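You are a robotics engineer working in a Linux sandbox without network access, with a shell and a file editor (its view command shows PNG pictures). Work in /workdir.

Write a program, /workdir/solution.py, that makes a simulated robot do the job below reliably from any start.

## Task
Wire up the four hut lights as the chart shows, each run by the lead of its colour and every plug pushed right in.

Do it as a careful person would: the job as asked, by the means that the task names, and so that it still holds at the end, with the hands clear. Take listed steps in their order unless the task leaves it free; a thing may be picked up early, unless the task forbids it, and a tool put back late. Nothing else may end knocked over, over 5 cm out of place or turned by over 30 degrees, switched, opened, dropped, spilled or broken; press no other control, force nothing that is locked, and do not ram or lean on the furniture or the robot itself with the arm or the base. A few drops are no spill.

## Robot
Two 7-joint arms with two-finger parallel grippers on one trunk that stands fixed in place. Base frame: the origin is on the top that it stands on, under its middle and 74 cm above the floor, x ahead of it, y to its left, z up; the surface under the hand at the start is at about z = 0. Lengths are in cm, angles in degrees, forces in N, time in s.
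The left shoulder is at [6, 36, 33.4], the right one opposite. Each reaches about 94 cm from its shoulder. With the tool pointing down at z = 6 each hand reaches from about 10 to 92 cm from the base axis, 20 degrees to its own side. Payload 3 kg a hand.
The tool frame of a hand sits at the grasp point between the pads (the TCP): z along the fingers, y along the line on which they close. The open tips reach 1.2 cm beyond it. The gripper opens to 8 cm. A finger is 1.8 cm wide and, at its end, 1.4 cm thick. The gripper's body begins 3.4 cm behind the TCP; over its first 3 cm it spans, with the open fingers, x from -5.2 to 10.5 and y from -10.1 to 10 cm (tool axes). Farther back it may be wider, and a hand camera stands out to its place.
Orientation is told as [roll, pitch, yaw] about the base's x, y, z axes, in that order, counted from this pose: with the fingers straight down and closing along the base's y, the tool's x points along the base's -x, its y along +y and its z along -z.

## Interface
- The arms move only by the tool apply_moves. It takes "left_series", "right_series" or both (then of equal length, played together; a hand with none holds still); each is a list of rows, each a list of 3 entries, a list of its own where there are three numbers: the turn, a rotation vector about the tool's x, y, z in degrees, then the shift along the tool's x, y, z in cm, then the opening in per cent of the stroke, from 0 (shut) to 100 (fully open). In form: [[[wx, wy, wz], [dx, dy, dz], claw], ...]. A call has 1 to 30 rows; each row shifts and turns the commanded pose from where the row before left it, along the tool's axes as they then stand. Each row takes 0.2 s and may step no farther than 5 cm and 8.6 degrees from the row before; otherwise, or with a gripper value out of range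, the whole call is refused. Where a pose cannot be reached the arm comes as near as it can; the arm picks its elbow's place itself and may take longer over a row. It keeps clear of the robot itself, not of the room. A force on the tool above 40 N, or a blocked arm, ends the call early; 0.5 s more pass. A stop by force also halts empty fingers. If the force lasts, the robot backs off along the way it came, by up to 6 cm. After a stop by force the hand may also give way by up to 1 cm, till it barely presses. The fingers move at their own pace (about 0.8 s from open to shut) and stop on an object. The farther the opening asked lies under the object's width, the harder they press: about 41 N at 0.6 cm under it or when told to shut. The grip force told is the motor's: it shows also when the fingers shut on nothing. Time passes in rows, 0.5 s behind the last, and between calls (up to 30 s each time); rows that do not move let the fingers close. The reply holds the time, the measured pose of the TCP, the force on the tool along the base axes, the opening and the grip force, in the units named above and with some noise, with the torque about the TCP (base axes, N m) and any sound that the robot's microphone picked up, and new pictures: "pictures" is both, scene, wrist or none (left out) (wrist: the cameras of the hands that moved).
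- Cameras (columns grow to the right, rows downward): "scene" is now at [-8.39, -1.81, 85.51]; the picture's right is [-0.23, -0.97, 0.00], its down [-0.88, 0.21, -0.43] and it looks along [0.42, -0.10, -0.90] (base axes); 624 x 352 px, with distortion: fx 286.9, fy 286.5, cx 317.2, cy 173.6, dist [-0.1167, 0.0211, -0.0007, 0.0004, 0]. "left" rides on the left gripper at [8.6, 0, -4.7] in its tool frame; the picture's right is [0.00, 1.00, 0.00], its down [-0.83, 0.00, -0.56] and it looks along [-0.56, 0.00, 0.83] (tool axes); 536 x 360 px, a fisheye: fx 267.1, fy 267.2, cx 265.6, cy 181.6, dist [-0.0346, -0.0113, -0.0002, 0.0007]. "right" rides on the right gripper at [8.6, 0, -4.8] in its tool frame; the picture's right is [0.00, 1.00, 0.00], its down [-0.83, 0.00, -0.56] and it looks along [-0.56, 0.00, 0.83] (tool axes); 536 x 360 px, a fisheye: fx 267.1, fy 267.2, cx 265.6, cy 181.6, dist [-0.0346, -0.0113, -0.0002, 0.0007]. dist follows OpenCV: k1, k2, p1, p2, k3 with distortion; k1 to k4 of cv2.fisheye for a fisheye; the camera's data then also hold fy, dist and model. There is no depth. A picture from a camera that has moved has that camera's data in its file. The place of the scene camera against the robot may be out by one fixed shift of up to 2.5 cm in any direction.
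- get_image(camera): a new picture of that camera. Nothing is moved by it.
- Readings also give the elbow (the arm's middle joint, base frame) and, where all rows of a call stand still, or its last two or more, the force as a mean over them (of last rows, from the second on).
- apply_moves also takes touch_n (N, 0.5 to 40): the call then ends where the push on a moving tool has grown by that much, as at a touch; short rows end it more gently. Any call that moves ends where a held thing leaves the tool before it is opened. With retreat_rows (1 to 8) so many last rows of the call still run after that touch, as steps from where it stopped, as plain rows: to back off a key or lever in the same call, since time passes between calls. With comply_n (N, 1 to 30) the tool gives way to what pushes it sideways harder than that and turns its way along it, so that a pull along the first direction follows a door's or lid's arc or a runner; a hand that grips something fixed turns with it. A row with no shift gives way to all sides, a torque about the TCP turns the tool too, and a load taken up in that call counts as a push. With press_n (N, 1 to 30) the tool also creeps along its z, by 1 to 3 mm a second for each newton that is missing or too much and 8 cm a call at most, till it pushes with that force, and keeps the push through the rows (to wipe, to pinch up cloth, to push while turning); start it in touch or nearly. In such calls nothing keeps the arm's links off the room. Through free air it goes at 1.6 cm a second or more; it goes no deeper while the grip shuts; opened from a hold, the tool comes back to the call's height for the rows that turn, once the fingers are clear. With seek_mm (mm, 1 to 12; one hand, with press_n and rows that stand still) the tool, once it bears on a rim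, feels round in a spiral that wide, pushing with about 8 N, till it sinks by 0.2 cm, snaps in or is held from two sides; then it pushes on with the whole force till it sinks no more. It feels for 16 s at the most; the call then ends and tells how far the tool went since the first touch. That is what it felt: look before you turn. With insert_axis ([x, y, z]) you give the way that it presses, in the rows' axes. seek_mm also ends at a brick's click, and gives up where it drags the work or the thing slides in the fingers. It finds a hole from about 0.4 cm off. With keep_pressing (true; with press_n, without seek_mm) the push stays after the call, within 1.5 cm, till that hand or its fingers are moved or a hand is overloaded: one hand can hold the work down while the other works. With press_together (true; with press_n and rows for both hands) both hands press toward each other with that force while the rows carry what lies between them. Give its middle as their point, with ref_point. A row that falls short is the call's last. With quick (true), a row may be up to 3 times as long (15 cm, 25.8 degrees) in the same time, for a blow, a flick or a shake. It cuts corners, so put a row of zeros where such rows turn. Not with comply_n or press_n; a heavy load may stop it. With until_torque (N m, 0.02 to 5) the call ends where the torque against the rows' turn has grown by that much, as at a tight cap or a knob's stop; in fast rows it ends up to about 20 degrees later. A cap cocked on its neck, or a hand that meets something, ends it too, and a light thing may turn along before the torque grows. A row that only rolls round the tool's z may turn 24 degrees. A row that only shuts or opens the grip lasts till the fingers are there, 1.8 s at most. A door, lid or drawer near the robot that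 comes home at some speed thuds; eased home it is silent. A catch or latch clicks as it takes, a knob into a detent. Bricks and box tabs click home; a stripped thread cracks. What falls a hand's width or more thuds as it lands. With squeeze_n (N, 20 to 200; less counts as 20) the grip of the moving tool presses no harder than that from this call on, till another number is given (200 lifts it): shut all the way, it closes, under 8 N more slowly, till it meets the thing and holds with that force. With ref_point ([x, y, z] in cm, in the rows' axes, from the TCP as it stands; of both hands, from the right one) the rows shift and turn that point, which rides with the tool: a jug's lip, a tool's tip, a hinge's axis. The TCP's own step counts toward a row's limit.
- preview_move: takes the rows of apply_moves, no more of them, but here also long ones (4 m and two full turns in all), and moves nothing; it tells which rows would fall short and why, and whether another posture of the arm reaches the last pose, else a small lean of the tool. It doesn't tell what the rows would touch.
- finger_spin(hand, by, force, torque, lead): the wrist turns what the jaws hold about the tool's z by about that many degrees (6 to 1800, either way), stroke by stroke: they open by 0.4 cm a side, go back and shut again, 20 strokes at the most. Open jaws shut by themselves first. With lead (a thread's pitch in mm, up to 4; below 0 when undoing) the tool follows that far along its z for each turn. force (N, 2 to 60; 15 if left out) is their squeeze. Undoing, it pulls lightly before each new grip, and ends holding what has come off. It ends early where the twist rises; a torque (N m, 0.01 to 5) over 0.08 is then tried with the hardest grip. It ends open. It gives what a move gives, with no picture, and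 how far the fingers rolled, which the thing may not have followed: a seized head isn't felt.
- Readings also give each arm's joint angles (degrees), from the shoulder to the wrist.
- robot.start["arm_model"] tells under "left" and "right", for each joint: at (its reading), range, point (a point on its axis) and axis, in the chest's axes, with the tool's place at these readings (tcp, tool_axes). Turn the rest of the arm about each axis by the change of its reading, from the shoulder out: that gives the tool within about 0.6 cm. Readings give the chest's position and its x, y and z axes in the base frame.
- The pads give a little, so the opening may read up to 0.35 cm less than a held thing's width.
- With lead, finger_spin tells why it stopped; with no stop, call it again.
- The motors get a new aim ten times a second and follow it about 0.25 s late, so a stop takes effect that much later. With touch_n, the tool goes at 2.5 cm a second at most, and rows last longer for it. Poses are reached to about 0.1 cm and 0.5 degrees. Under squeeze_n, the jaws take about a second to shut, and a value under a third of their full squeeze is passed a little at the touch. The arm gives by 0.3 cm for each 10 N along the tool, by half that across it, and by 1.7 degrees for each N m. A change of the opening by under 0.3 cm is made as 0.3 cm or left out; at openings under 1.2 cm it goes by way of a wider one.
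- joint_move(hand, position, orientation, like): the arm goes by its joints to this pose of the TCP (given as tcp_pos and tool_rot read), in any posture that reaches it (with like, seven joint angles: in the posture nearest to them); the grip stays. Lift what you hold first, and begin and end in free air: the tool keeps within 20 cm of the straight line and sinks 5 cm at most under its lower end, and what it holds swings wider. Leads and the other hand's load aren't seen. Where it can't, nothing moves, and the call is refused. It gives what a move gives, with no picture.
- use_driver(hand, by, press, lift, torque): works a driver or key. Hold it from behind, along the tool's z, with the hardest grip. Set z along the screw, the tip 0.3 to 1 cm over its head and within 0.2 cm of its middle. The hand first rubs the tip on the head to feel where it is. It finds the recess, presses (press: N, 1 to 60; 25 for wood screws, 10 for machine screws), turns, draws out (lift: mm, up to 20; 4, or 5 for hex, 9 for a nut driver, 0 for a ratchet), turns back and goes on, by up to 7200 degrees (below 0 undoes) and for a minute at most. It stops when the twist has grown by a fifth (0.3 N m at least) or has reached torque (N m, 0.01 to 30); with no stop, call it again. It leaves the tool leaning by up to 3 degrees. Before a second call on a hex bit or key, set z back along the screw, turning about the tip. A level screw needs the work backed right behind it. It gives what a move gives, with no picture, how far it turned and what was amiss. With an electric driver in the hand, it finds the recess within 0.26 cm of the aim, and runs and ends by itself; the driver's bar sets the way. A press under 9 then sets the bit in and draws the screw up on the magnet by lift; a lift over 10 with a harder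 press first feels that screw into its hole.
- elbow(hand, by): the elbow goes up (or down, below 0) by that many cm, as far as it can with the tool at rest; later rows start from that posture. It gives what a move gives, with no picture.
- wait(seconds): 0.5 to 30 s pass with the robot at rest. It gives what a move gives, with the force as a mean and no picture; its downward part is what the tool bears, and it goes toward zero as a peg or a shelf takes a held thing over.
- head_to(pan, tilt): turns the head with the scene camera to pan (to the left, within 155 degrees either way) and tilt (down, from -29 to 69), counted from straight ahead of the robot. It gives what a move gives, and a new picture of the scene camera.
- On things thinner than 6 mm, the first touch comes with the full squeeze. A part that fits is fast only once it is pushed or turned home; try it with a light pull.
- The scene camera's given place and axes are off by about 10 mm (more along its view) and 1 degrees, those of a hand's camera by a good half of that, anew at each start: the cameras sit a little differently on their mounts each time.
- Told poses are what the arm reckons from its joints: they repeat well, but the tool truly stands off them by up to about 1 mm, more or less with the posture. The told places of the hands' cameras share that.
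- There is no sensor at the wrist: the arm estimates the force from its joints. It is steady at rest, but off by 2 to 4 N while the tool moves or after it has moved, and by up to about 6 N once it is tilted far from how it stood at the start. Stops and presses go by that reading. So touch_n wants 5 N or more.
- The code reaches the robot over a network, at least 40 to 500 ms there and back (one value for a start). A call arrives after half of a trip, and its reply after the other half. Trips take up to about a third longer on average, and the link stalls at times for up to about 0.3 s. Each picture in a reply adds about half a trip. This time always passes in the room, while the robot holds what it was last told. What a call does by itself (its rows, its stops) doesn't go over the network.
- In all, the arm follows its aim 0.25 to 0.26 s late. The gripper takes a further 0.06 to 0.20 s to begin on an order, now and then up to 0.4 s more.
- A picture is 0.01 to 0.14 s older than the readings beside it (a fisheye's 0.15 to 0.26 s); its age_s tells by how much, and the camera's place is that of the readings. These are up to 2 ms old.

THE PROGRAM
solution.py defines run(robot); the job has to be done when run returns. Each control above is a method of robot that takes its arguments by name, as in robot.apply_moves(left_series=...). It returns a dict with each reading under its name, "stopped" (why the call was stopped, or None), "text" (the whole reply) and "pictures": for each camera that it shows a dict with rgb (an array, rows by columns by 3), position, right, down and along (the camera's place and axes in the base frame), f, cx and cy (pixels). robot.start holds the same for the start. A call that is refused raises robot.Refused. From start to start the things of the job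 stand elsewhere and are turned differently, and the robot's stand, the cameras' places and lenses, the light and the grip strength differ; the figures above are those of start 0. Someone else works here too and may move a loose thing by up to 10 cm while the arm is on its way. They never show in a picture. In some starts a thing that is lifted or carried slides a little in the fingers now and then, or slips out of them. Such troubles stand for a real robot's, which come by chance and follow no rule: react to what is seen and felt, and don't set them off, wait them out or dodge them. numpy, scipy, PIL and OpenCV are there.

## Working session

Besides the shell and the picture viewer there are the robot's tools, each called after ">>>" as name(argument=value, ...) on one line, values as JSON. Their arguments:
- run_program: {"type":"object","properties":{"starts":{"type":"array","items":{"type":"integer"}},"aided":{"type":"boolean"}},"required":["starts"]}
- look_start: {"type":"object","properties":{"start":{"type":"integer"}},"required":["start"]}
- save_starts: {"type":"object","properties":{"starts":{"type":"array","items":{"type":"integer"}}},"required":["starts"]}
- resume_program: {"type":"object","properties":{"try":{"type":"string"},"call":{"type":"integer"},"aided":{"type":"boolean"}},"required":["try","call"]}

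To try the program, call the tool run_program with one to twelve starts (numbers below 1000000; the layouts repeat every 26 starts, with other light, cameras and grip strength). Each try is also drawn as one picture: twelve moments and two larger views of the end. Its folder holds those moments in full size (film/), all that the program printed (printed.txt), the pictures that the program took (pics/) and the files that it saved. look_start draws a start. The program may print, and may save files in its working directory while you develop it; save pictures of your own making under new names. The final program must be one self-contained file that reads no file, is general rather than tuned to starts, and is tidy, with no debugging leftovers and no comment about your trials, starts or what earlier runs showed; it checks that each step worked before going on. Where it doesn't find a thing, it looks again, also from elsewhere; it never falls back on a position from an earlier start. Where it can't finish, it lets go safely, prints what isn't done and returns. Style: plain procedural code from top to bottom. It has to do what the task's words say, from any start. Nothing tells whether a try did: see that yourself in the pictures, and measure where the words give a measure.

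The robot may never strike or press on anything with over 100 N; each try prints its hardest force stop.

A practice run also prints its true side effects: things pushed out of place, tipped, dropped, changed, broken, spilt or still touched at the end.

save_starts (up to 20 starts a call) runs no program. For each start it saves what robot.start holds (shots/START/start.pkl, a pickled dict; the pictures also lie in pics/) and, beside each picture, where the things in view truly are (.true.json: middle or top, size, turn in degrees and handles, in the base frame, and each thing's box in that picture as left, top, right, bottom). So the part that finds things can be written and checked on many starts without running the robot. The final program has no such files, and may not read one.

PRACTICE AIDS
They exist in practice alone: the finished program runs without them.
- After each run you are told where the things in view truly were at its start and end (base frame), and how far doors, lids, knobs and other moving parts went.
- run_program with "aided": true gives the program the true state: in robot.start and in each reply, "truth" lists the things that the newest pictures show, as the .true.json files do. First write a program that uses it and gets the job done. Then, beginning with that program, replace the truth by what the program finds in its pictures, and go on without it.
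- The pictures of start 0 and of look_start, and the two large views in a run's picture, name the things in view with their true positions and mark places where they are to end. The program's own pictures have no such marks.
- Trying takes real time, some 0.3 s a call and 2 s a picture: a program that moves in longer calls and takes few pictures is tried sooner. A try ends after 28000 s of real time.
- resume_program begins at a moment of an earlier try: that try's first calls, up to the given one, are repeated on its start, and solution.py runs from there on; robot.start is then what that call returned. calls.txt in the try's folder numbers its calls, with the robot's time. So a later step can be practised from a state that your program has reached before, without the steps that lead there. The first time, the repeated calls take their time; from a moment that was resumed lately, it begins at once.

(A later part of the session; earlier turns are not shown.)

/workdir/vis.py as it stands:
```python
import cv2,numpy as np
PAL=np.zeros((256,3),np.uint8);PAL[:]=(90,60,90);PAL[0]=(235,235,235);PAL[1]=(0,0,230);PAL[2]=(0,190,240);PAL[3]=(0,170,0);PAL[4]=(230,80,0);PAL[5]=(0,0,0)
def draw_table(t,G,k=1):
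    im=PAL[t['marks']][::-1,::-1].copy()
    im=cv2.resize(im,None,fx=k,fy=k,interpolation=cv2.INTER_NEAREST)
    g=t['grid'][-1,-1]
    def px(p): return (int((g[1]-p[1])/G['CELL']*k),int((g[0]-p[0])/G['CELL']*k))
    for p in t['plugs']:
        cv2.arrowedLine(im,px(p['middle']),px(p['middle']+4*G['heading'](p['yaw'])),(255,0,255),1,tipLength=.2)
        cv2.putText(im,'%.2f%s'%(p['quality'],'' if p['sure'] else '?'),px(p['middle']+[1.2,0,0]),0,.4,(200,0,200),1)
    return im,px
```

```bash
cd /workdir && cat src/p5_leads.py src/dbg.py ex.py t5.py
```

```text
# ---------------------------------------------------------------- seeing the leads

BARE, UNSEEN, CELL = 0, 255, 0.125
MARK = {colour: number + 1 for number, colour in enumerate([*HUES, "black"])}
FAN = np.array([heading(angle)[:2] for angle in range(0, 360, 6)])


def hidden_pixels(view):
    """Where the picture shows the boxes, the robot's own parts or the rim of the lens."""
    hidden = np.zeros(view["rgb"].shape[:2], np.uint8)
    hidden[cv2.dilate(np.uint8(cv2.blur(view["rgb"], (5, 5)).max(-1) < 8), np.ones((15, 15))) > 0] = 1
    lattice = np.mgrid[-1:1:2j, -1:1:5j, -1:1:2j].reshape(3, -1).T
    for box in world["boxes"]:
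        corners = box[:3] + (lattice * (box[4:] + 0.25)) @ Rotation.from_euler("z", -box[3], degrees=True).as_matrix()
        corners[:, 2] = np.maximum(corners[:, 2], 0)
        if ((corners - view["place"]) @ view["axes"][2]).min() > 0:
            cv2.fillConvexPoly(hidden, cv2.convexHull(np.int32(to_pixels(view, corners))), 1)
    position, axes, gap = view["tool"]
    fingers = hand_balls(gap)[len(HAND_BALLS):]
    parts = np.vstack([np.c_[position + fingers[:, :3] @ axes.T, fingers[:, 3] + 0.45], POSTS + [0, 0, 0, 0.5]])
    for part in parts[(parts[:, :3] - view["place"]) @ view["axes"][2] > parts[:, 3]]:
        sight = unit(part[:3] - view["place"])
        across = unit(np.cross(sight, view["axes"][0] + view["axes"][1]))
        rim = part[:3] + part[3] * FAN @ [across, np.cross(sight, across)]
        cv2.fillConvexPoly(hidden, np.int32(to_pixels(view, rim)), 1)
    return hidden > 0


def mark_colours(view):
    """The view with a mark for each pixel: bare table, the colour of a lead, or unseen."""
    hidden = hidden_pixels(view)
    rgb = cv2.GaussianBlur(view["rgb"].astype(np.float32), (0, 0), 0.6)
    rays = to_rays(view, np.stack(np.meshgrid(np.arange(rgb.shape[1]), np.arange(rgb.shape[0])), -1))
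    behind, along = row_coordinates(view["place"] + rays * view["place"][2] / np.maximum(-rays[..., 2:], 0.02))
    hidden |= (behind > 7) | (along < SIDE_WALL + 1)
    tint = rgb / np.median(rgb[~hidden & (rgb.max(-1) < 252)], axis=0)
    hue, _, bright = cv2.split(cv2.cvtColor(tint, cv2.COLOR_RGB2HSV))
    light = cv2.blur(cv2.morphologyEx(cv2.blur(tint.min(-1), (5, 5)), cv2.MORPH_CLOSE, np.ones((51, 51))), (15, 15))
    chroma = np.ptp(tint, axis=-1) / (0.5 * (light + bright) + 0.02)
    nearest = np.argmin([abs(wrap(hue - wanted)) for wanted in HUES.values()], axis=0)
    marks = np.where(bright < 0.58 * light, MARK["black"], BARE)
    marks = np.where(chroma > np.array([0.27, 0.33, 0.18, 0.24])[nearest], nearest + 1, marks)
    return dict(view, marks=np.uint8(np.where(hidden, UNSEEN, marks)))


def barrel_outline(view, middle, axis):
    """Pixels all round the outline of a plug's barrel."""
    side = unit(np.cross(axis, UP))
    ring = middle + PLUG_RADIUS * FAN[::2] @ [side, np.cross(side, axis)]
    centre = to_pixels(view, middle)
    rims = to_pixels(view, np.vstack([ring + BARREL_HALF * axis, ring - BARREL_HALF * axis])) - centre
    return centre + FAN * ((rims @ FAN.T).max(0) / np.maximum(FAN @ FAN.T, 1e-3)).min(1)[:, None]


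def fit_plug(views, colour, middle, yaw, freedom):
    """Shift and turn a plug till its outline fits the views: its middle, its yaw and the share of outline that fits."""
    fields = []
    for view in views:
        own, scale = view["marks"] == MARK[colour], np.linalg.norm(middle - view["place"]) / view["f"]
        outside = cv2.distanceTransform(np.uint8(~own & (view["marks"] != UNSEEN)), cv2.DIST_L2, 5)
        inside = cv2.distanceTransform(np.uint8(own), cv2.DIST_L2, 5)
        fields.append(cv2.GaussianBlur(outside - inside, (0, 0), 0.8) * scale)

    def outlines(change):
        change = change * freedom
        return [barrel_outline(view, middle + change[:3], heading(yaw + change[3]))[:, ::-1].T for view in views]

    def misses(change):
        gaps = [ndimage.map_coordinates(field, outline, order=1, mode="nearest")
                for field, outline in zip(fields, outlines(change))]
        return np.r_[np.concatenate(gaps), 0.08 * change]

    change = np.zeros(4)
    for scale in (0.3, 0.1):
        change = least_squares(lambda x: misses(x - 1), change + 1, loss="cauchy", f_scale=scale, diff_step=0.02,
                               max_nfev=25).x - 1
    seen = ndimage.map_coordinates(views[-1]["marks"], outlines(change)[-1], order=0, cval=UNSEEN) != UNSEEN
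    fitting = (abs(misses(change)[-4 - len(FAN):-4]) < 0.2) & seen
    change = change * freedom
    return middle + change[:3], wrap(yaw + change[3]), fitting.sum() / max(seen.sum(), len(FAN) / 3)


def marks_at(table, points):
    cells = np.moveaxis((points - table["grid"][0, 0])[..., :2] / CELL, -1, 0)
    return ndimage.map_coordinates(table["marks"], cells, order=0, cval=UNSEEN)


def patch(middle, yaw, along, across):
    """Points on the table that fill a rectangle, given by its ranges along yaw and across it."""
    steps = [np.linspace(low, high, int((high - low) / 0.15) + 1) for low, high in (along, across)]
    return middle + (steps[0][:, None, None] * heading(yaw) + steps[1][:, None] * heading(yaw + 90)).reshape(-1, 3)


def map_table(views):
    """The table from above, each place as the nearest view shows it, and the loose plugs on it."""
    origin = world["row"][0]
    grid = level_grid(np.arange(3, origin[0] + 8, CELL), origin[1] + np.arange(SIDE_WALL, 68, CELL), 0.35)
    marks, nearest = np.full(grid.shape[:2], UNSEEN, np.uint8), np.full(grid.shape[:2], 52.0)
    for view in views:
        pixels = to_pixels(view, grid).astype(np.float32)
        shown = cv2.remap(view["marks"], pixels[..., 0], pixels[..., 1], cv2.INTER_NEAREST, borderValue=UNSEEN)
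        distance = np.linalg.norm(grid - view["place"], axis=-1)
        better = (shown != UNSEEN) & (distance < nearest)
        marks[better], nearest[better] = shown[better], distance[better]
    table = {"grid": grid, "marks": marks, "views": views}
    table["plugs"] = [plug for colour in MARK for plug in find_plugs(table, colour)]
    return table


def find_plugs(table, colour):
    """The loose plugs of one lead: blobs much thicker than a cord, with the boot and the cord at one end."""
    own = table["marks"] == MARK[colour]
    thick, plugs = cv2.GaussianBlur(np.float32(own), (0, 0), 0.4 / CELL), []
    seated = [at_socket(name, 1.3) for name in world["wiring"][colour] if name in world["seated"]]
    while thick.max() > 0.62 and len(plugs) < 6:
        cell = np.unravel_index(thick.argmax(), thick.shape)
        blob = np.linalg.norm(table["grid"] - table["grid"][cell], axis=-1) < 2.4
        middle = table["grid"][blob & (thick > 0.55)].mean(0) * [1, 1, 0] + PLUG_RADIUS * UP
        thick[blob] = 0
        if any(np.linalg.norm((middle - place)[:2]) < 2.5 for place in seated):
            continue

        def share(yaw, along, across):
            return (marks_at(table, patch(middle, yaw, along, across)) == MARK[colour]).mean()

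        view = min(table["views"], key=lambda v: np.linalg.norm(v["place"] - middle) + 50 * unseen_share(v, middle))
        yaw = max(range(0, 180, 10), key=lambda yaw: share(yaw, (-1.9, 1.9), (-0.45, 0.45)))
        middle, yaw, quality = fit_plug([view], colour, middle, yaw, np.array([1, 1, 0, 30]))
        tails = [share(yaw + turn, (-3.2, -1.7), (-0.35, 0.35)) for turn in (0, 180)]
        if quality > 0.55:
            plugs.append({"colour": colour, "middle": middle, "yaw": wrap(yaw + 180 * np.argmax(tails)), "view": view,
                          "quality": quality + max(tails), "sure": np.ptp(tails) > 0.2})
    return sorted(plugs, key=lambda plug: -plug["quality"])[:2 - len(seated)]


def unseen_share(view, middle):
    pixels = to_pixels(view, middle + 2.5 * np.c_[FAN, 0 * FAN[:, 0]])
    return (ndimage.map_coordinates(view["marks"], pixels[:, ::-1].T, order=0, cval=UNSEEN) == UNSEEN).mean()


def trace_cord(table, colour, ends):
    """Points on a lead's cord, the cord's direction at each, and the length of cord from each end to each point."""
    pixels = table["grid"][table["marks"] == MARK[colour]] * [1, 1, 0]
    points, yaws = [end * [1, 1, 0] for end in ends], [0.0] * len(ends)
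    for i in np.unique(np.round(pixels / 0.7), axis=0, return_index=True)[1]:
        near = pixels[np.linalg.norm(pixels - pixels[i], axis=1) < 0.9]
        if len(near) > 12:
            spread, axes = np.linalg.eigh(np.cov(near[:, :2].T))
            if spread[1] > 4 * spread[0]:
                points.append(near.mean(0))
                yaws.append(yaw_of(axes[:, 1]))
    points = np.array(points)
    hops = np.linalg.norm(points[:, None] - points, axis=-1) + 1e-3
    lengths = dijkstra(hops + 0.15 * np.maximum(hops - 2, 0) ** 2, indices=range(len(ends)))
    return points[len(ends):], np.array(yaws[len(ends):]), lengths[:, len(ends):]
# ---- debugging helpers
import pickle, time
np.set_printoptions(precision=2, suppress=True, linewidth=200)
NSNAP=[0]
def snap(robot,cam,name=''):
    r=robot.get_image(camera=cam)
    pickle.dump({'pic':r['pictures'][cam],'truth':r.get('truth'),'last':{k:v for k,v in world['reading'].items() if k!='pictures'}},open(f's{NSNAP[0]:03d}_{cam}{name}.pkl','wb'))
    NSNAP[0]+=1
    return r
def extra(r): return [l for l in r['text'].split('\n') if l.split(':')[0] not in r or l.startswith(('left hand','right hand'))]
def st(h,tag=''):
    r=world['reading']
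    print(tag,'t',r['t'],h,r[h+'_tcp_pos'],r[h+'_tool_rot'],'F',r[h+'_contact_force'],r.get(h+'_mean force'),'M',r[h+'_moment'],'gap',r[h+'_finger_gap'],'J',r[h+'_joint angles'],[l for l in r['text'].split('\n') if not l.startswith(('t:','left_','right_','chest','head','left joints','right joints'))])
def init0(robot):
    world.update(reading=robot.start,opening={h:(100.0 if robot.start[h+'_finger_gap']>7.5 else 0.0) for h in HANDS},blocks={})
    B=world['blocks']
    for n,y in (('red',19.9),('yellow',10.9),('green',-33.2),('blue',-43.2)):
        B[n]=block([39.54+3.3,y,2],0,[6.6,6.6,4]); B[n+'top']=block([39.54+3.3,y,5.7],0,[5.8,7,11.4])
    B['cells']=block([39.54+3.3,1.9,2],0,[6.6,6.6,4]);B['dimmer']=block([39.54+3.3,-13.6,2.7],0,[6.6,21,5.4])
    B['chart']=block([62,-7,13.5],0,[24,46,27]);B['shelf']=block([39.54+5+50,0,108],0,[100,400,100]);B['back']=block([39.54+32+50,0,100],0,[100,400,400]);B['wall']=block([0,-109,100],0,[400,100,400])
PARK={'left':np.array([-15,-50,0,150,0,100,-20.]),'right':np.array([0,-55,0,150,0,95,0.])}
def run(robot):
    t0=time.time()
    world.update(reading=robot.start,opening={h:100.0 for h in HANDS},blocks={},mount={})
    huts=find_huts(camera_view(robot.start['pictures']['scene']))
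    P=np.array(list(huts.values()))
    face=P[:,0].mean()-3.3; yl,yr=P[:,1].max(),P[:,1].min()
    print('rough',face,yl,yr)
    set_room(face,yr,2.0)
    world['blocks']['row']=block([face+3.3,(yl+yr)/2,6],0,[11,yl-yr+11,12])
    for h in HANDS:
        p,R=tool_pose(h)
        world['opening'][h]=30.0
        glide(robot,h,np.array([min(p[0],face+2),p[1],p[2]]),step=4)
    V=[]
    if abs(robot.start['left_tcp_pos'][0]-62.51)<.01:
        for pan,tl in ((150,20),(70,20),(0,-10),(0,30),(-70,10),(-150,20)): note(robot.head_to(pan=pan,tilt=tl))
        note(robot.head_to(pan=0,tilt=69))
    def at(s,z=3,dx=0): return np.array([face+dx,yl+s*(yr-yl),z])
    for h in HANDS:
      try:
        travel(robot,OTHER[h],PARK[OTHER[h]][None],np.zeros(1))
        sg=1 if h=='left' else -1
        def S(s): return s if h=='left' else 1-s
        for name,a in (('top',(at(S(.1),0,-13),0,0,30)),('s1',(at(S(.15)),0,40,24)),('s2',(at(S(.3)),30*sg,50,22)),('s3',(at(S(.45)),0,50,22)),('s4',(at(.5),-35*sg,40,22)),('spin1',(at(.5,5,3),-70*sg,10,22)),('spin2',(at(.5,5,3),60*sg,10,22)),('top2',(at(S(.7),0,-13),0,0,30))):
            try:
                v=look_at(robot,h,*a); V.append((h,name,v,{k:x for k,x in world['reading'].items() if k!='pictures'}))
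            except Setback as e: print('SETBACK',h,name,e)
      except Setback as e: print('SETBACK',h,e)
    pickle.dump(V,open('views.pkl','wb'))
    print('real',time.time()-t0,time.process_time())
import sys,glob
exec(open('solution.py').read())
from vis import *
from lay import truth
from mont import mont
ims=[]
for d in sys.argv[1:]:
    s=int(d.split('start')[1]); S=pickle.load(open(f'shots/{s}/start.pkl','rb'))
    world.update(seated=set(),wiring={c:('1','2') for c in MARK})
    print(spot_row(camera_view(S['pictures']['scene'])),world['row'])
    V=pickle.load(open(d+'/views.pkl','rb'));W=[]
    for h,n,v,r in V:
        world['reading']=r
        W.append((h,n,camera_view(dict(v,tool=(*tool_pose(h),finger_gap(h))),pickle.load(open(d+f'/e_{h}.pkl','rb')))))
    t=time.time();print(find_sockets([v for h,n,v in W if n[0]=='s' and n[1]!='p']),time.time()-t)
    for hand in HANDS:
        t=time.time();T=map_table([mark_colours(v) for h,n,v in W if h==hand and n[:3]=='top']);print('t',time.time()-t)
        ims.append(draw_table(T,globals())[0])
        tr=truth(s)
        for p in T['plugs']:
            q=min([x for x in tr if x['name']==p['colour']+' plug'],key=lambda x:np.linalg.norm(x['centre']-p['middle']))
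            e=p['middle']-q['centre']
            print('  ',p['colour'],'along %.2f across %.2f'%(e@heading(p['yaw']),e@heading(p['yaw']+90)),'yaw %.0f err %.0f'%(p['yaw'],(p['yaw']-q['yaw'])%180-90),round(p['quality'],2))
mont(ims,2,'v/a.png')
```

View /workdir/start0/pics/000_scene.png

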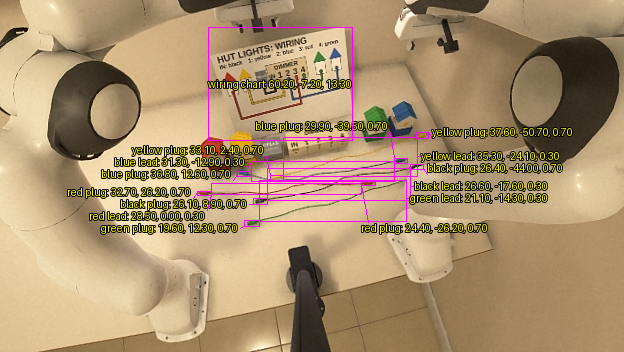

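```bash
cd /workdir && cat vis.py lay.py fake.py dry.py mont.py show.py; ls runs runs/012_start0 v | head -80; cat shots/0/pics/*scene.true.json | head -c 2500
```

```text
import cv2,numpy as np
PAL=np.zeros((256,3),np.uint8);PAL[:]=(90,60,90);PAL[0]=(235,235,235);PAL[1]=(0,0,230);PAL[2]=(0,190,240);PAL[3]=(0,170,0);PAL[4]=(230,80,0);PAL[5]=(0,0,0)
def draw_table(t,G,k=1):
    im=PAL[t['marks']][::-1,::-1].copy()
    im=cv2.resize(im,None,fx=k,fy=k,interpolation=cv2.INTER_NEAREST)
    g=t['grid'][-1,-1]
    def px(p): return (int((g[1]-p[1])/G['CELL']*k),int((g[0]-p[0])/G['CELL']*k))
    for p in t['plugs']:
        cv2.arrowedLine(im,px(p['middle']),px(p['middle']+4*G['heading'](p['yaw'])),(255,0,255),1,tipLength=.2)
        cv2.putText(im,'%.2f%s'%(p['quality'],'' if p['sure'] else '?'),px(p['middle']+[1.2,0,0]),0,.4,(200,0,200),1)
    return im,px
import json,glob,numpy as np,cv2
from cam import *
from mont import mont
def truth(s):
    T={}
    for f in glob.glob(f'shots/{s}/pics/*.true.json'):
        for t in json.load(open(f))['things']:
            T[(t['name'],tuple(t['centre']))]=t
    return list(T.values())
if __name__=='__main__':
    ims=[]
    for s in range(26):
        c=load(f'shots/{s}/pics/000_scene.png')
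        k=5
        X,Y=np.meshgrid(np.arange(55,0,-1/k),np.arange(40,-66,-1/k),indexing='ij')
        uv=project(c,np.stack([X,Y,0*X+.3],-1)).astype(np.float32)
        im=cv2.remap(c['rgb'],uv[...,0],uv[...,1],cv2.INTER_CUBIC)[:,:,::-1].copy()
        col={'black':(0,0,0),'red':(0,0,255),'green':(0,200,0),'blue':(255,0,0),'yellow':(0,255,255)}
        for t in truth(s):
            if 'plug' in t['name']:
                p=(int((40-t['centre'][1])*k),int((55-t['centre'][0])*k))
                cv2.circle(im,p,9,col[t['name'].split()[0]],2)
        cv2.putText(im,str(s),(4,20),0,.7,(255,0,255),2)
        ims.append(im)
    mont(ims[:15],3,'v/a.png'); mont(ims[15:],3,'v/b.png')
"""Kinematic stand-in for the robot, for dry runs of the planner."""
import pickle,numpy as np
from scipy.spatial.transform import Rotation
class Fake:
    class Refused(Exception): pass
    def __init__(s,n,G):
        s.start=pickle.load(open(f'/workdir/shots/{n}/start.pkl','rb'));s.r=dict(s.start);s.G=G;s.n=0
    def set(s,h,q):
        a,o=s.G['link_frames'](h,q);s.r=dict(s.r)
        s.r[h+'_joint angles']=np.round(q,1).tolist();s.r[h+'_tcp_pos']=o[0,6].round(2).tolist();s.r[h+'_tool_rot']=Rotation.from_matrix(a[0,6]@s.G["TOOL_DOWN"]).as_euler("xyz",degrees=True).round(1).tolist()
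    def joint_move(s,hand,position,orientation,like):
        s.r['t']+=abs(np.array(like)-s.r[hand+'_joint angles']).max()/60+.7;s.set(hand,np.array(like));s.n+=1;return s.r
    def apply_moves(s,**k):
        for h in ('left','right'):
            if h+'_series' in k:
                p,R=s.G['tool_pose'](h)
                for w,d,g in k[h+'_series']:
                    p=p+R@d;R=R@Rotation.from_rotvec(w,degrees=True).as_matrix()
                    q=s.G['postures_for'](h,p,R,.5)
                    if len(q): s.set(h,q[np.linalg.norm(q-s.r[h+'_joint angles'],axis=1).argmin()])
                s.r[h+'_finger_gap']=g*.08
        return s.r
    def wait(s,seconds): return s.r
    def head_to(s,**k): return s.r
    def get_image(s,camera): return s.r
import sys,os
from fake import Fake
G={};exec(open('solution.py').read(),G)
os.chdir('/tmp')
for n in sys.argv[1:]:
    r=Fake(int(n),G);G['run'](r);print('moves',r.n,r.r['t'])
import sys,cv2,numpy as np
def mont(ims,cols,out,scale=1):
    ims=[cv2.resize(i,None,fx=scale,fy=scale,interpolation=cv2.INTER_CUBIC) if scale!=1 else i for i in ims]
    h=max(i.shape[0] for i in ims);w=max(i.shape[1] for i in ims)
    rows=(len(ims)+cols-1)//cols
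    M=np.zeros((rows*h,cols*w,3),np.uint8)
    for k,i in enumerate(ims):
        M[k//cols*h:k//cols*h+i.shape[0],k%cols*w:k%cols*w+i.shape[1]]=i
    cv2.imwrite(out,M)
if __name__=='__main__':
    out,cols,scale=sys.argv[1],int(sys.argv[2]),float(sys.argv[3])
    mont([cv2.imread(f) for f in sys.argv[4:]],cols,out,scale)
import sys,cv2,numpy as np
from mont import mont
out,cols,scale=sys.argv[1],int(sys.argv[2]),float(sys.argv[3])
ims=[]
for f in sys.argv[4:]:
    i=cv2.imread(f)
    if 'scene' not in f and 'film' not in f: i=i[::-1,::-1].copy()
    i=cv2.resize(i,None,fx=scale,fy=scale,interpolation=cv2.INTER_CUBIC)
    cv2.putText(i,f.split('/')[-1][:-4],(4,16),0,.55,(255,0,255),2)
    ims.append(i)
mont(ims,cols,out)
runs:
003_start0
004_start0
005_start0
006_start0
007_start0
008_start0
009_start0
010_start0
011_start0
012_start0
012_start15
012_start9

runs/012_start0:
calls.txt
e_left.pkl
e_right.pkl
film
film.png
pics
printed.txt
solution.py
views.pkl

v:
a.png
b.png
{"time_s": 0.0, "things": [{"name": "black lead", "centre": [26.6, -17.6, 0.3], "corners": [[26.0, 6.8, 0.7], [26.4, -41.9, 0.7], [26.4, -41.9, 0.7], [26.0, 6.8, 0.7]], "top_z": 0.7, "box": [267, 168, 410, 200]}, {"name": "black plug", "centre": [26.1, 8.9, 0.7], "size": [1.4, 1.4, 4.6], "yaw": 180.0, "tilt": 90, "foot_top_z": [-0.1, 1.5], "box": [253, 198, 267, 204]}, {"name": "black plug", "centre": [26.4, -44.0, 0.7], "size": [1.4, 1.4, 4.6], "yaw": -1.0, "tilt": 90, "foot_top_z": [-0.1, 1.5], "box": [410, 164, 423, 169]}, {"name": "yellow lead", "centre": [35.3, -24.1, 0.3], "corners": [[33.3, 0.3, 0.7], [37.5, -48.6, 0.7], [37.5, -48.6, 0.7], [33.3, 0.3, 0.7]], "top_z": 0.7, "box": [283, 137, 417, 176]}, {"name": "yellow plug", "centre": [33.1, 2.4, 0.7], "size": [1.4, 1.4, 4.6], "yaw": 3.0, "tilt":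 90, "foot_top_z": [0.0, 1.4], "box": [270, 175, 283, 180]}, {"name": "yellow plug", "centre": [37.6, -50.7, 0.7], "size": [1.4, 1.4, 4.6], "yaw": -173.0, "tilt": 90, "foot_top_z": [0.0, 1.4], "box": [416, 132, 428, 138]}, {"name": "blue lead", "centre": [31.3, -12.9, 0.3], "corners": [[30.0, -37.4, 0.7], [30.0, -37.4, 0.7], [35.8, 10.7, 0.7], [35.8, 10.7, 0.7]], "top_z": 0.7, "box": [251, 161, 394, 181]}, {"name": "blue plug", "centre": [36.8, 12.6, 0.7], "size": [1.4, 1.4, 4.6], "yaw": 157.0, "tilt": 90, "foot_top_z": [0.0, 1.4], "box": [237, 171, 251, 176]}, {"name": "blue plug", "centre": [29.9, -39.5, 0.7], "size": [1.4, 1.4, 4.6], "yaw": -21.0, "tilt": 90, "foot_top_z": [0.0, 1.4], "box": [394, 158, 407, 163]}, {"name": "red lead", "centre": [28.5, 0.0, 0.3], "corners": [[24.7, -24.1, 0.7], [24.7, -24.1, 0.7], [32.3, 24.1, 0.7], [32.3, 24.1, 0.7]], "top_z": 0.7, "box": [211, 183, 361, 194]}, {"name": "red plug", "centre": [32.7, 26.2, 0.7], "size": [1.4, 1.4, 4.6], "yaw": -26.0, "tilt": 90, "foot_top_z": [0.0, 1.4], "box": [197, 191, 211, 195]}, {"name": "red plug", "centre": [24.4, -26.2, 0.7], "size": [1.4, 1.4, 4.6], "yaw": 178.0, "tilt": 90, "foot_top_z": [0.0, 1.4], "box": [361, 180, 375, 185]}, {"name": "green lead", "centre": [21.1, -14.3, 0.3], "corners": [[19.8, 10.2, 0.7], [22.5, -38.7, 0.7], [22.5, -38.7, 0.7], [19.8, 10.2, 0.7]], "top_z": 0.7, "box": [259, 180, 406, 221]}, {"name": "green plug", "centre": [19.6, 12.3, 0.7], "size": [1.4, 1.4, 4.6], "yaw": -2.0, "tilt": 90, "foot_top_z": [0.0, 1.4], "box": [244, 220, 259, 226]}, {"name": "green plug", "centre": [22.6, -40.8, 0.7], "size": [1.4, 1.4, 4.6], "yaw": -171.0, "tilt": 90, "foot_to
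```

```bash
cd /workdir && python lay.py && cat runs/011_start0/printed.txt | cut -c1-330 | head -60; cat ex_ins.py
```

```text
 t 7.5 left [39.37, 55.3, 52.42] [0.1, 0.1, 10.2] F [-0.1, 0.6, 0.2] None M [-0.1, -0.19, -0.03] gap 8.0 J [-31.1, -29.9, 0.8, 119.9, 0.3, 90.1, -20.2] []
hover t 16.4 right [26.11, 8.24, 7.89] [0.1, -30.0, 89.8] F [-0.1, 1.5, -0.8] None M [0.35, -0.18, 0.02] gap 8.0 J [44.2, 22.2, 25.9, 133.5, 123.2, 2.6, -146.5] []
 t 19.1 right [26.14, 8.33, 2.84] [0.2, -30.0, 90.0] F [-0.4, 0.3, 2.1] None M [0.26, -0.19, -0.29] gap 2.38 J [53.8, 29.2, 14.2, 129.6, 133.5, 7.7, -157.7] []
touch t 20.5 right [26.17, 8.28, 1.77] [-0.6, -29.8, 90.2] F [2.7, 0.1, 3.5] None M [0.25, -0.05, -0.14] gap 2.4 J [56.6, 30.6, 11.3, 128.7, 136.2, 8.7, -160.1] ["stopped in row 1 (right hand): the force on the tool changed by as much as was asked; the commanded pose now lies on the row's line, as far along as the tool got"]
 t 21.5 right [26.11, 8.28, 1.82] [0.3, -30.0, 89.7] F [1.4, 0.6, 2.7] None M [0.47, -0.05, -0.09] gap 2.38 J [55.3, 30.5, 12.5, 129.0, 134.6, 8.8, -158.7] []
shut t 22.6 right [26.11, 8.28, 1.83] [0.4, -30.0, 89.7] F [1.8, 0.1, 2.2] [1.82, 0.08, 2.36] M [0.48, -0.01, -0.12] gap 1.22 J [55.2, 30.5, 12.6, 129.0, 134.5, 8.8, -158.6] []
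lift t 24.2 right [26.09, 8.28, 7.83] [-0.2, -29.9, 90.4] F [0.7, 1.4, -0.4] None M [0.22, -0.14, -0.08] gap 1.22 J [47.4, 21.6, 22.9, 134.1, 121.3, 3.7, -144.1] []
pre t 32.2 right [33.59, 10.87, 7.72] [-0.1, -29.8, 0.4] F [0.1, 2.9, 0.1] None M [0.04, -0.19, -0.34] gap 1.22 J [98.3, 29.3, -36.5, 132.5, -43.4, 15.1, 108.3] []
 t 33.7 right [36.12, 10.91, 3.68] [0.2, -30.2, -0.4] F [1.8, 0.1, 1.0] None M [0.4, 0.07, -0.03] gap 1.22 J [100.1, 40.0, -39.8, 129.7, -31.4, 7.6, 101.2] []
 t 34.5 right [36.12, 10.9, 3.77] [0.1, -30.2, -0.4] F [1.6, -0.5, 0.1] None M [0.47, -0.03, -0.2] gap 1.22 J [100.2, 39.8, -39.8, 129.8, -31.5, 7.7, 101.1] []
seek t 38.9 right [37.49, 11.0, 3.8] [-0.4, -30.4, 0.3] F [-4.7, 3.0, -2.4] [-9.04, 1.62, 0.42] M [0.26, -0.37, -0.23] gap 1.22 J [98.2, 40.4, -39.3, 128.4, -31.4, 7.8, 99.4] ['the right tool went since the first touch: [0.67, 0.01, 0.02]', 'heard: snap', 'stopped in row 3 (right hand): it sank and bears again, or is held from t
wait t 40.3 right [37.48, 11.01, 3.8] [-0.4, -30.6, 0.3] F [-3.0, 2.1, -0.2] [-3.21, 2.14, -0.27] M [0.23, -0.46, -0.25] gap 1.22 J [98.4, 40.5, -39.4, 128.4, -31.4, 7.8, 99.5] []
open t 41.3 right [37.49, 11.0, 3.79] [-0.4, -30.6, 0.3] F [-3.0, 2.2, -0.2] [-3.06, 2.14, -0.16] M [0.22, -0.45, -0.26] gap 2.61 J [98.4, 40.5, -39.4, 128.4, -31.4, 7.8, 99.5] []
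[{'name': 'black plug', 'centre': [38.1, 11.0, 2.6], 'size': [1.4, 1.4, 4.6], 'yaw': 88.0, 'tilt': 90, 'foot_top_z': [1.8, 3.4]}, {'name': 'black plug', 'centre': [26.4, -35.6, 0.7], 'size': [1.4, 1.4, 4.6], 'yaw': 2.0, 'tilt': 90, 'foot_top_z': [-0.2, 1.6]}]
 t 42.7 right [35.52, 10.97, 7.68] [-0.2, -30.1, 0.3] F [0.4, 1.7, -1.5] None M [0.21, -0.13, -0.38] gap 2.61 J [102.6, 33.0, -41.8, 132.1, -32.4, 12.0, 98.8] []
[{'name': 'black plug', 'centre': [38.1, 11.0, 2.6], 'size': [1.4, 1.4, 4.6], 'yaw': 88.0, 'tilt': 90, 'foot_top_z': [1.8, 3.4]}, {'name': 'black plug', 'centre': [26.4, -35.6, 0.7], 'size': [1.4, 1.4, 4.6], 'yaw': 2.0, 'tilt': 90, 'foot_top_z': [-0.2, 1.6]}]
 t 45.0 right [33.58, 6.91, 8.73] [0.1, -20.0, 50.2] F [-0.4, 1.3, -0.5] None M [0.13, -0.19, -0.31] gap 2.61 J [58.4, 20.1, -8.4, 142.7, -45.8, -3.8, 47.0] []
[{'name': 'black plug', 'centre': [38.1, 11.0, 2.6], 'size': [1.4, 1.4, 4.6], 'yaw': 88.0, 'tilt': 90, 'foot_top_z': [1.8, 3.4]}, {'name': 'black plug', 'centre': [26.4, -35.6, 0.7], 'size': [1.4, 1.4, 4.6], 'yaw': 2.0, 'tilt': 90, 'foot_top_z': [-0.2, 1.6]}]
real 46.591944456100464
def run(robot):
    init0(robot)
    t0=time.time()
    glide(robot,'left',np.array([45,5,36.]),step=4)
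    travel(robot,'left',PARK['left'][None],np.zeros(1)); st('left')
    h='right'
    R=tool_axes(90,30); P=np.array([26.1,8.9+.1-.7,1.85])
    go(robot,h,[(P+[0,0,6],R),(P,R)]); st(h,'hover')
    set_fingers(robot,h,2.4)
    glide(robot,h,P+[0,0,1],R); st(h)
    glide(robot,h,P-[0,0,1],R,touch_n=5); st(h,'touch'); snap(robot,h)
    glide(robot,h,tool_pose(h)[0]+[0,0,.1],R); st(h)
    set_fingers(robot,h,0); st(h,'shut'); snap(robot,h)
    zg=tool_pose(h)[0][2]
    glide(robot,h,P+[0,0,6],R); st(h,'lift')
    R=tool_axes(0,30); T=np.array([39.54-1.3-.7,10.91,2.6+zg-.7])
    go(robot,h,[(T+[-4,0,4],R),(T+[-1.3,0,0],R),(T,R)],True); st(h,'pre'); snap(robot,h)
    glide(robot,h,T+[-1.4,0,0],R); st(h)
    glide(robot,h,T+[-1.4,0,0],R); st(h); snap(robot,h)
    ax=(R.T@[1,0,0]).tolist()
    play(robot,h,[(np.zeros(3),np.zeros(3))]*3,press_n=20,seek_mm=4,insert_axis=ax); st(h,'seek'); snap(robot,h)
    note(robot.wait(seconds=.5)); st(h,'wait')
    set_fingers(robot,h,2.6); st(h,'open'); print(snap(robot,h)['truth'][1:3])
    glide(robot,h,T+[-2,0,4],R); st(h); print(snap(robot,h)['truth'][1:3])
    R=tool_axes(50,20)
    go(robot,h,[(T+[-4,-4,5],R)]); st(h); print(snap(robot,h)['truth'][1:3])
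    print('real',time.time()-t0)
```

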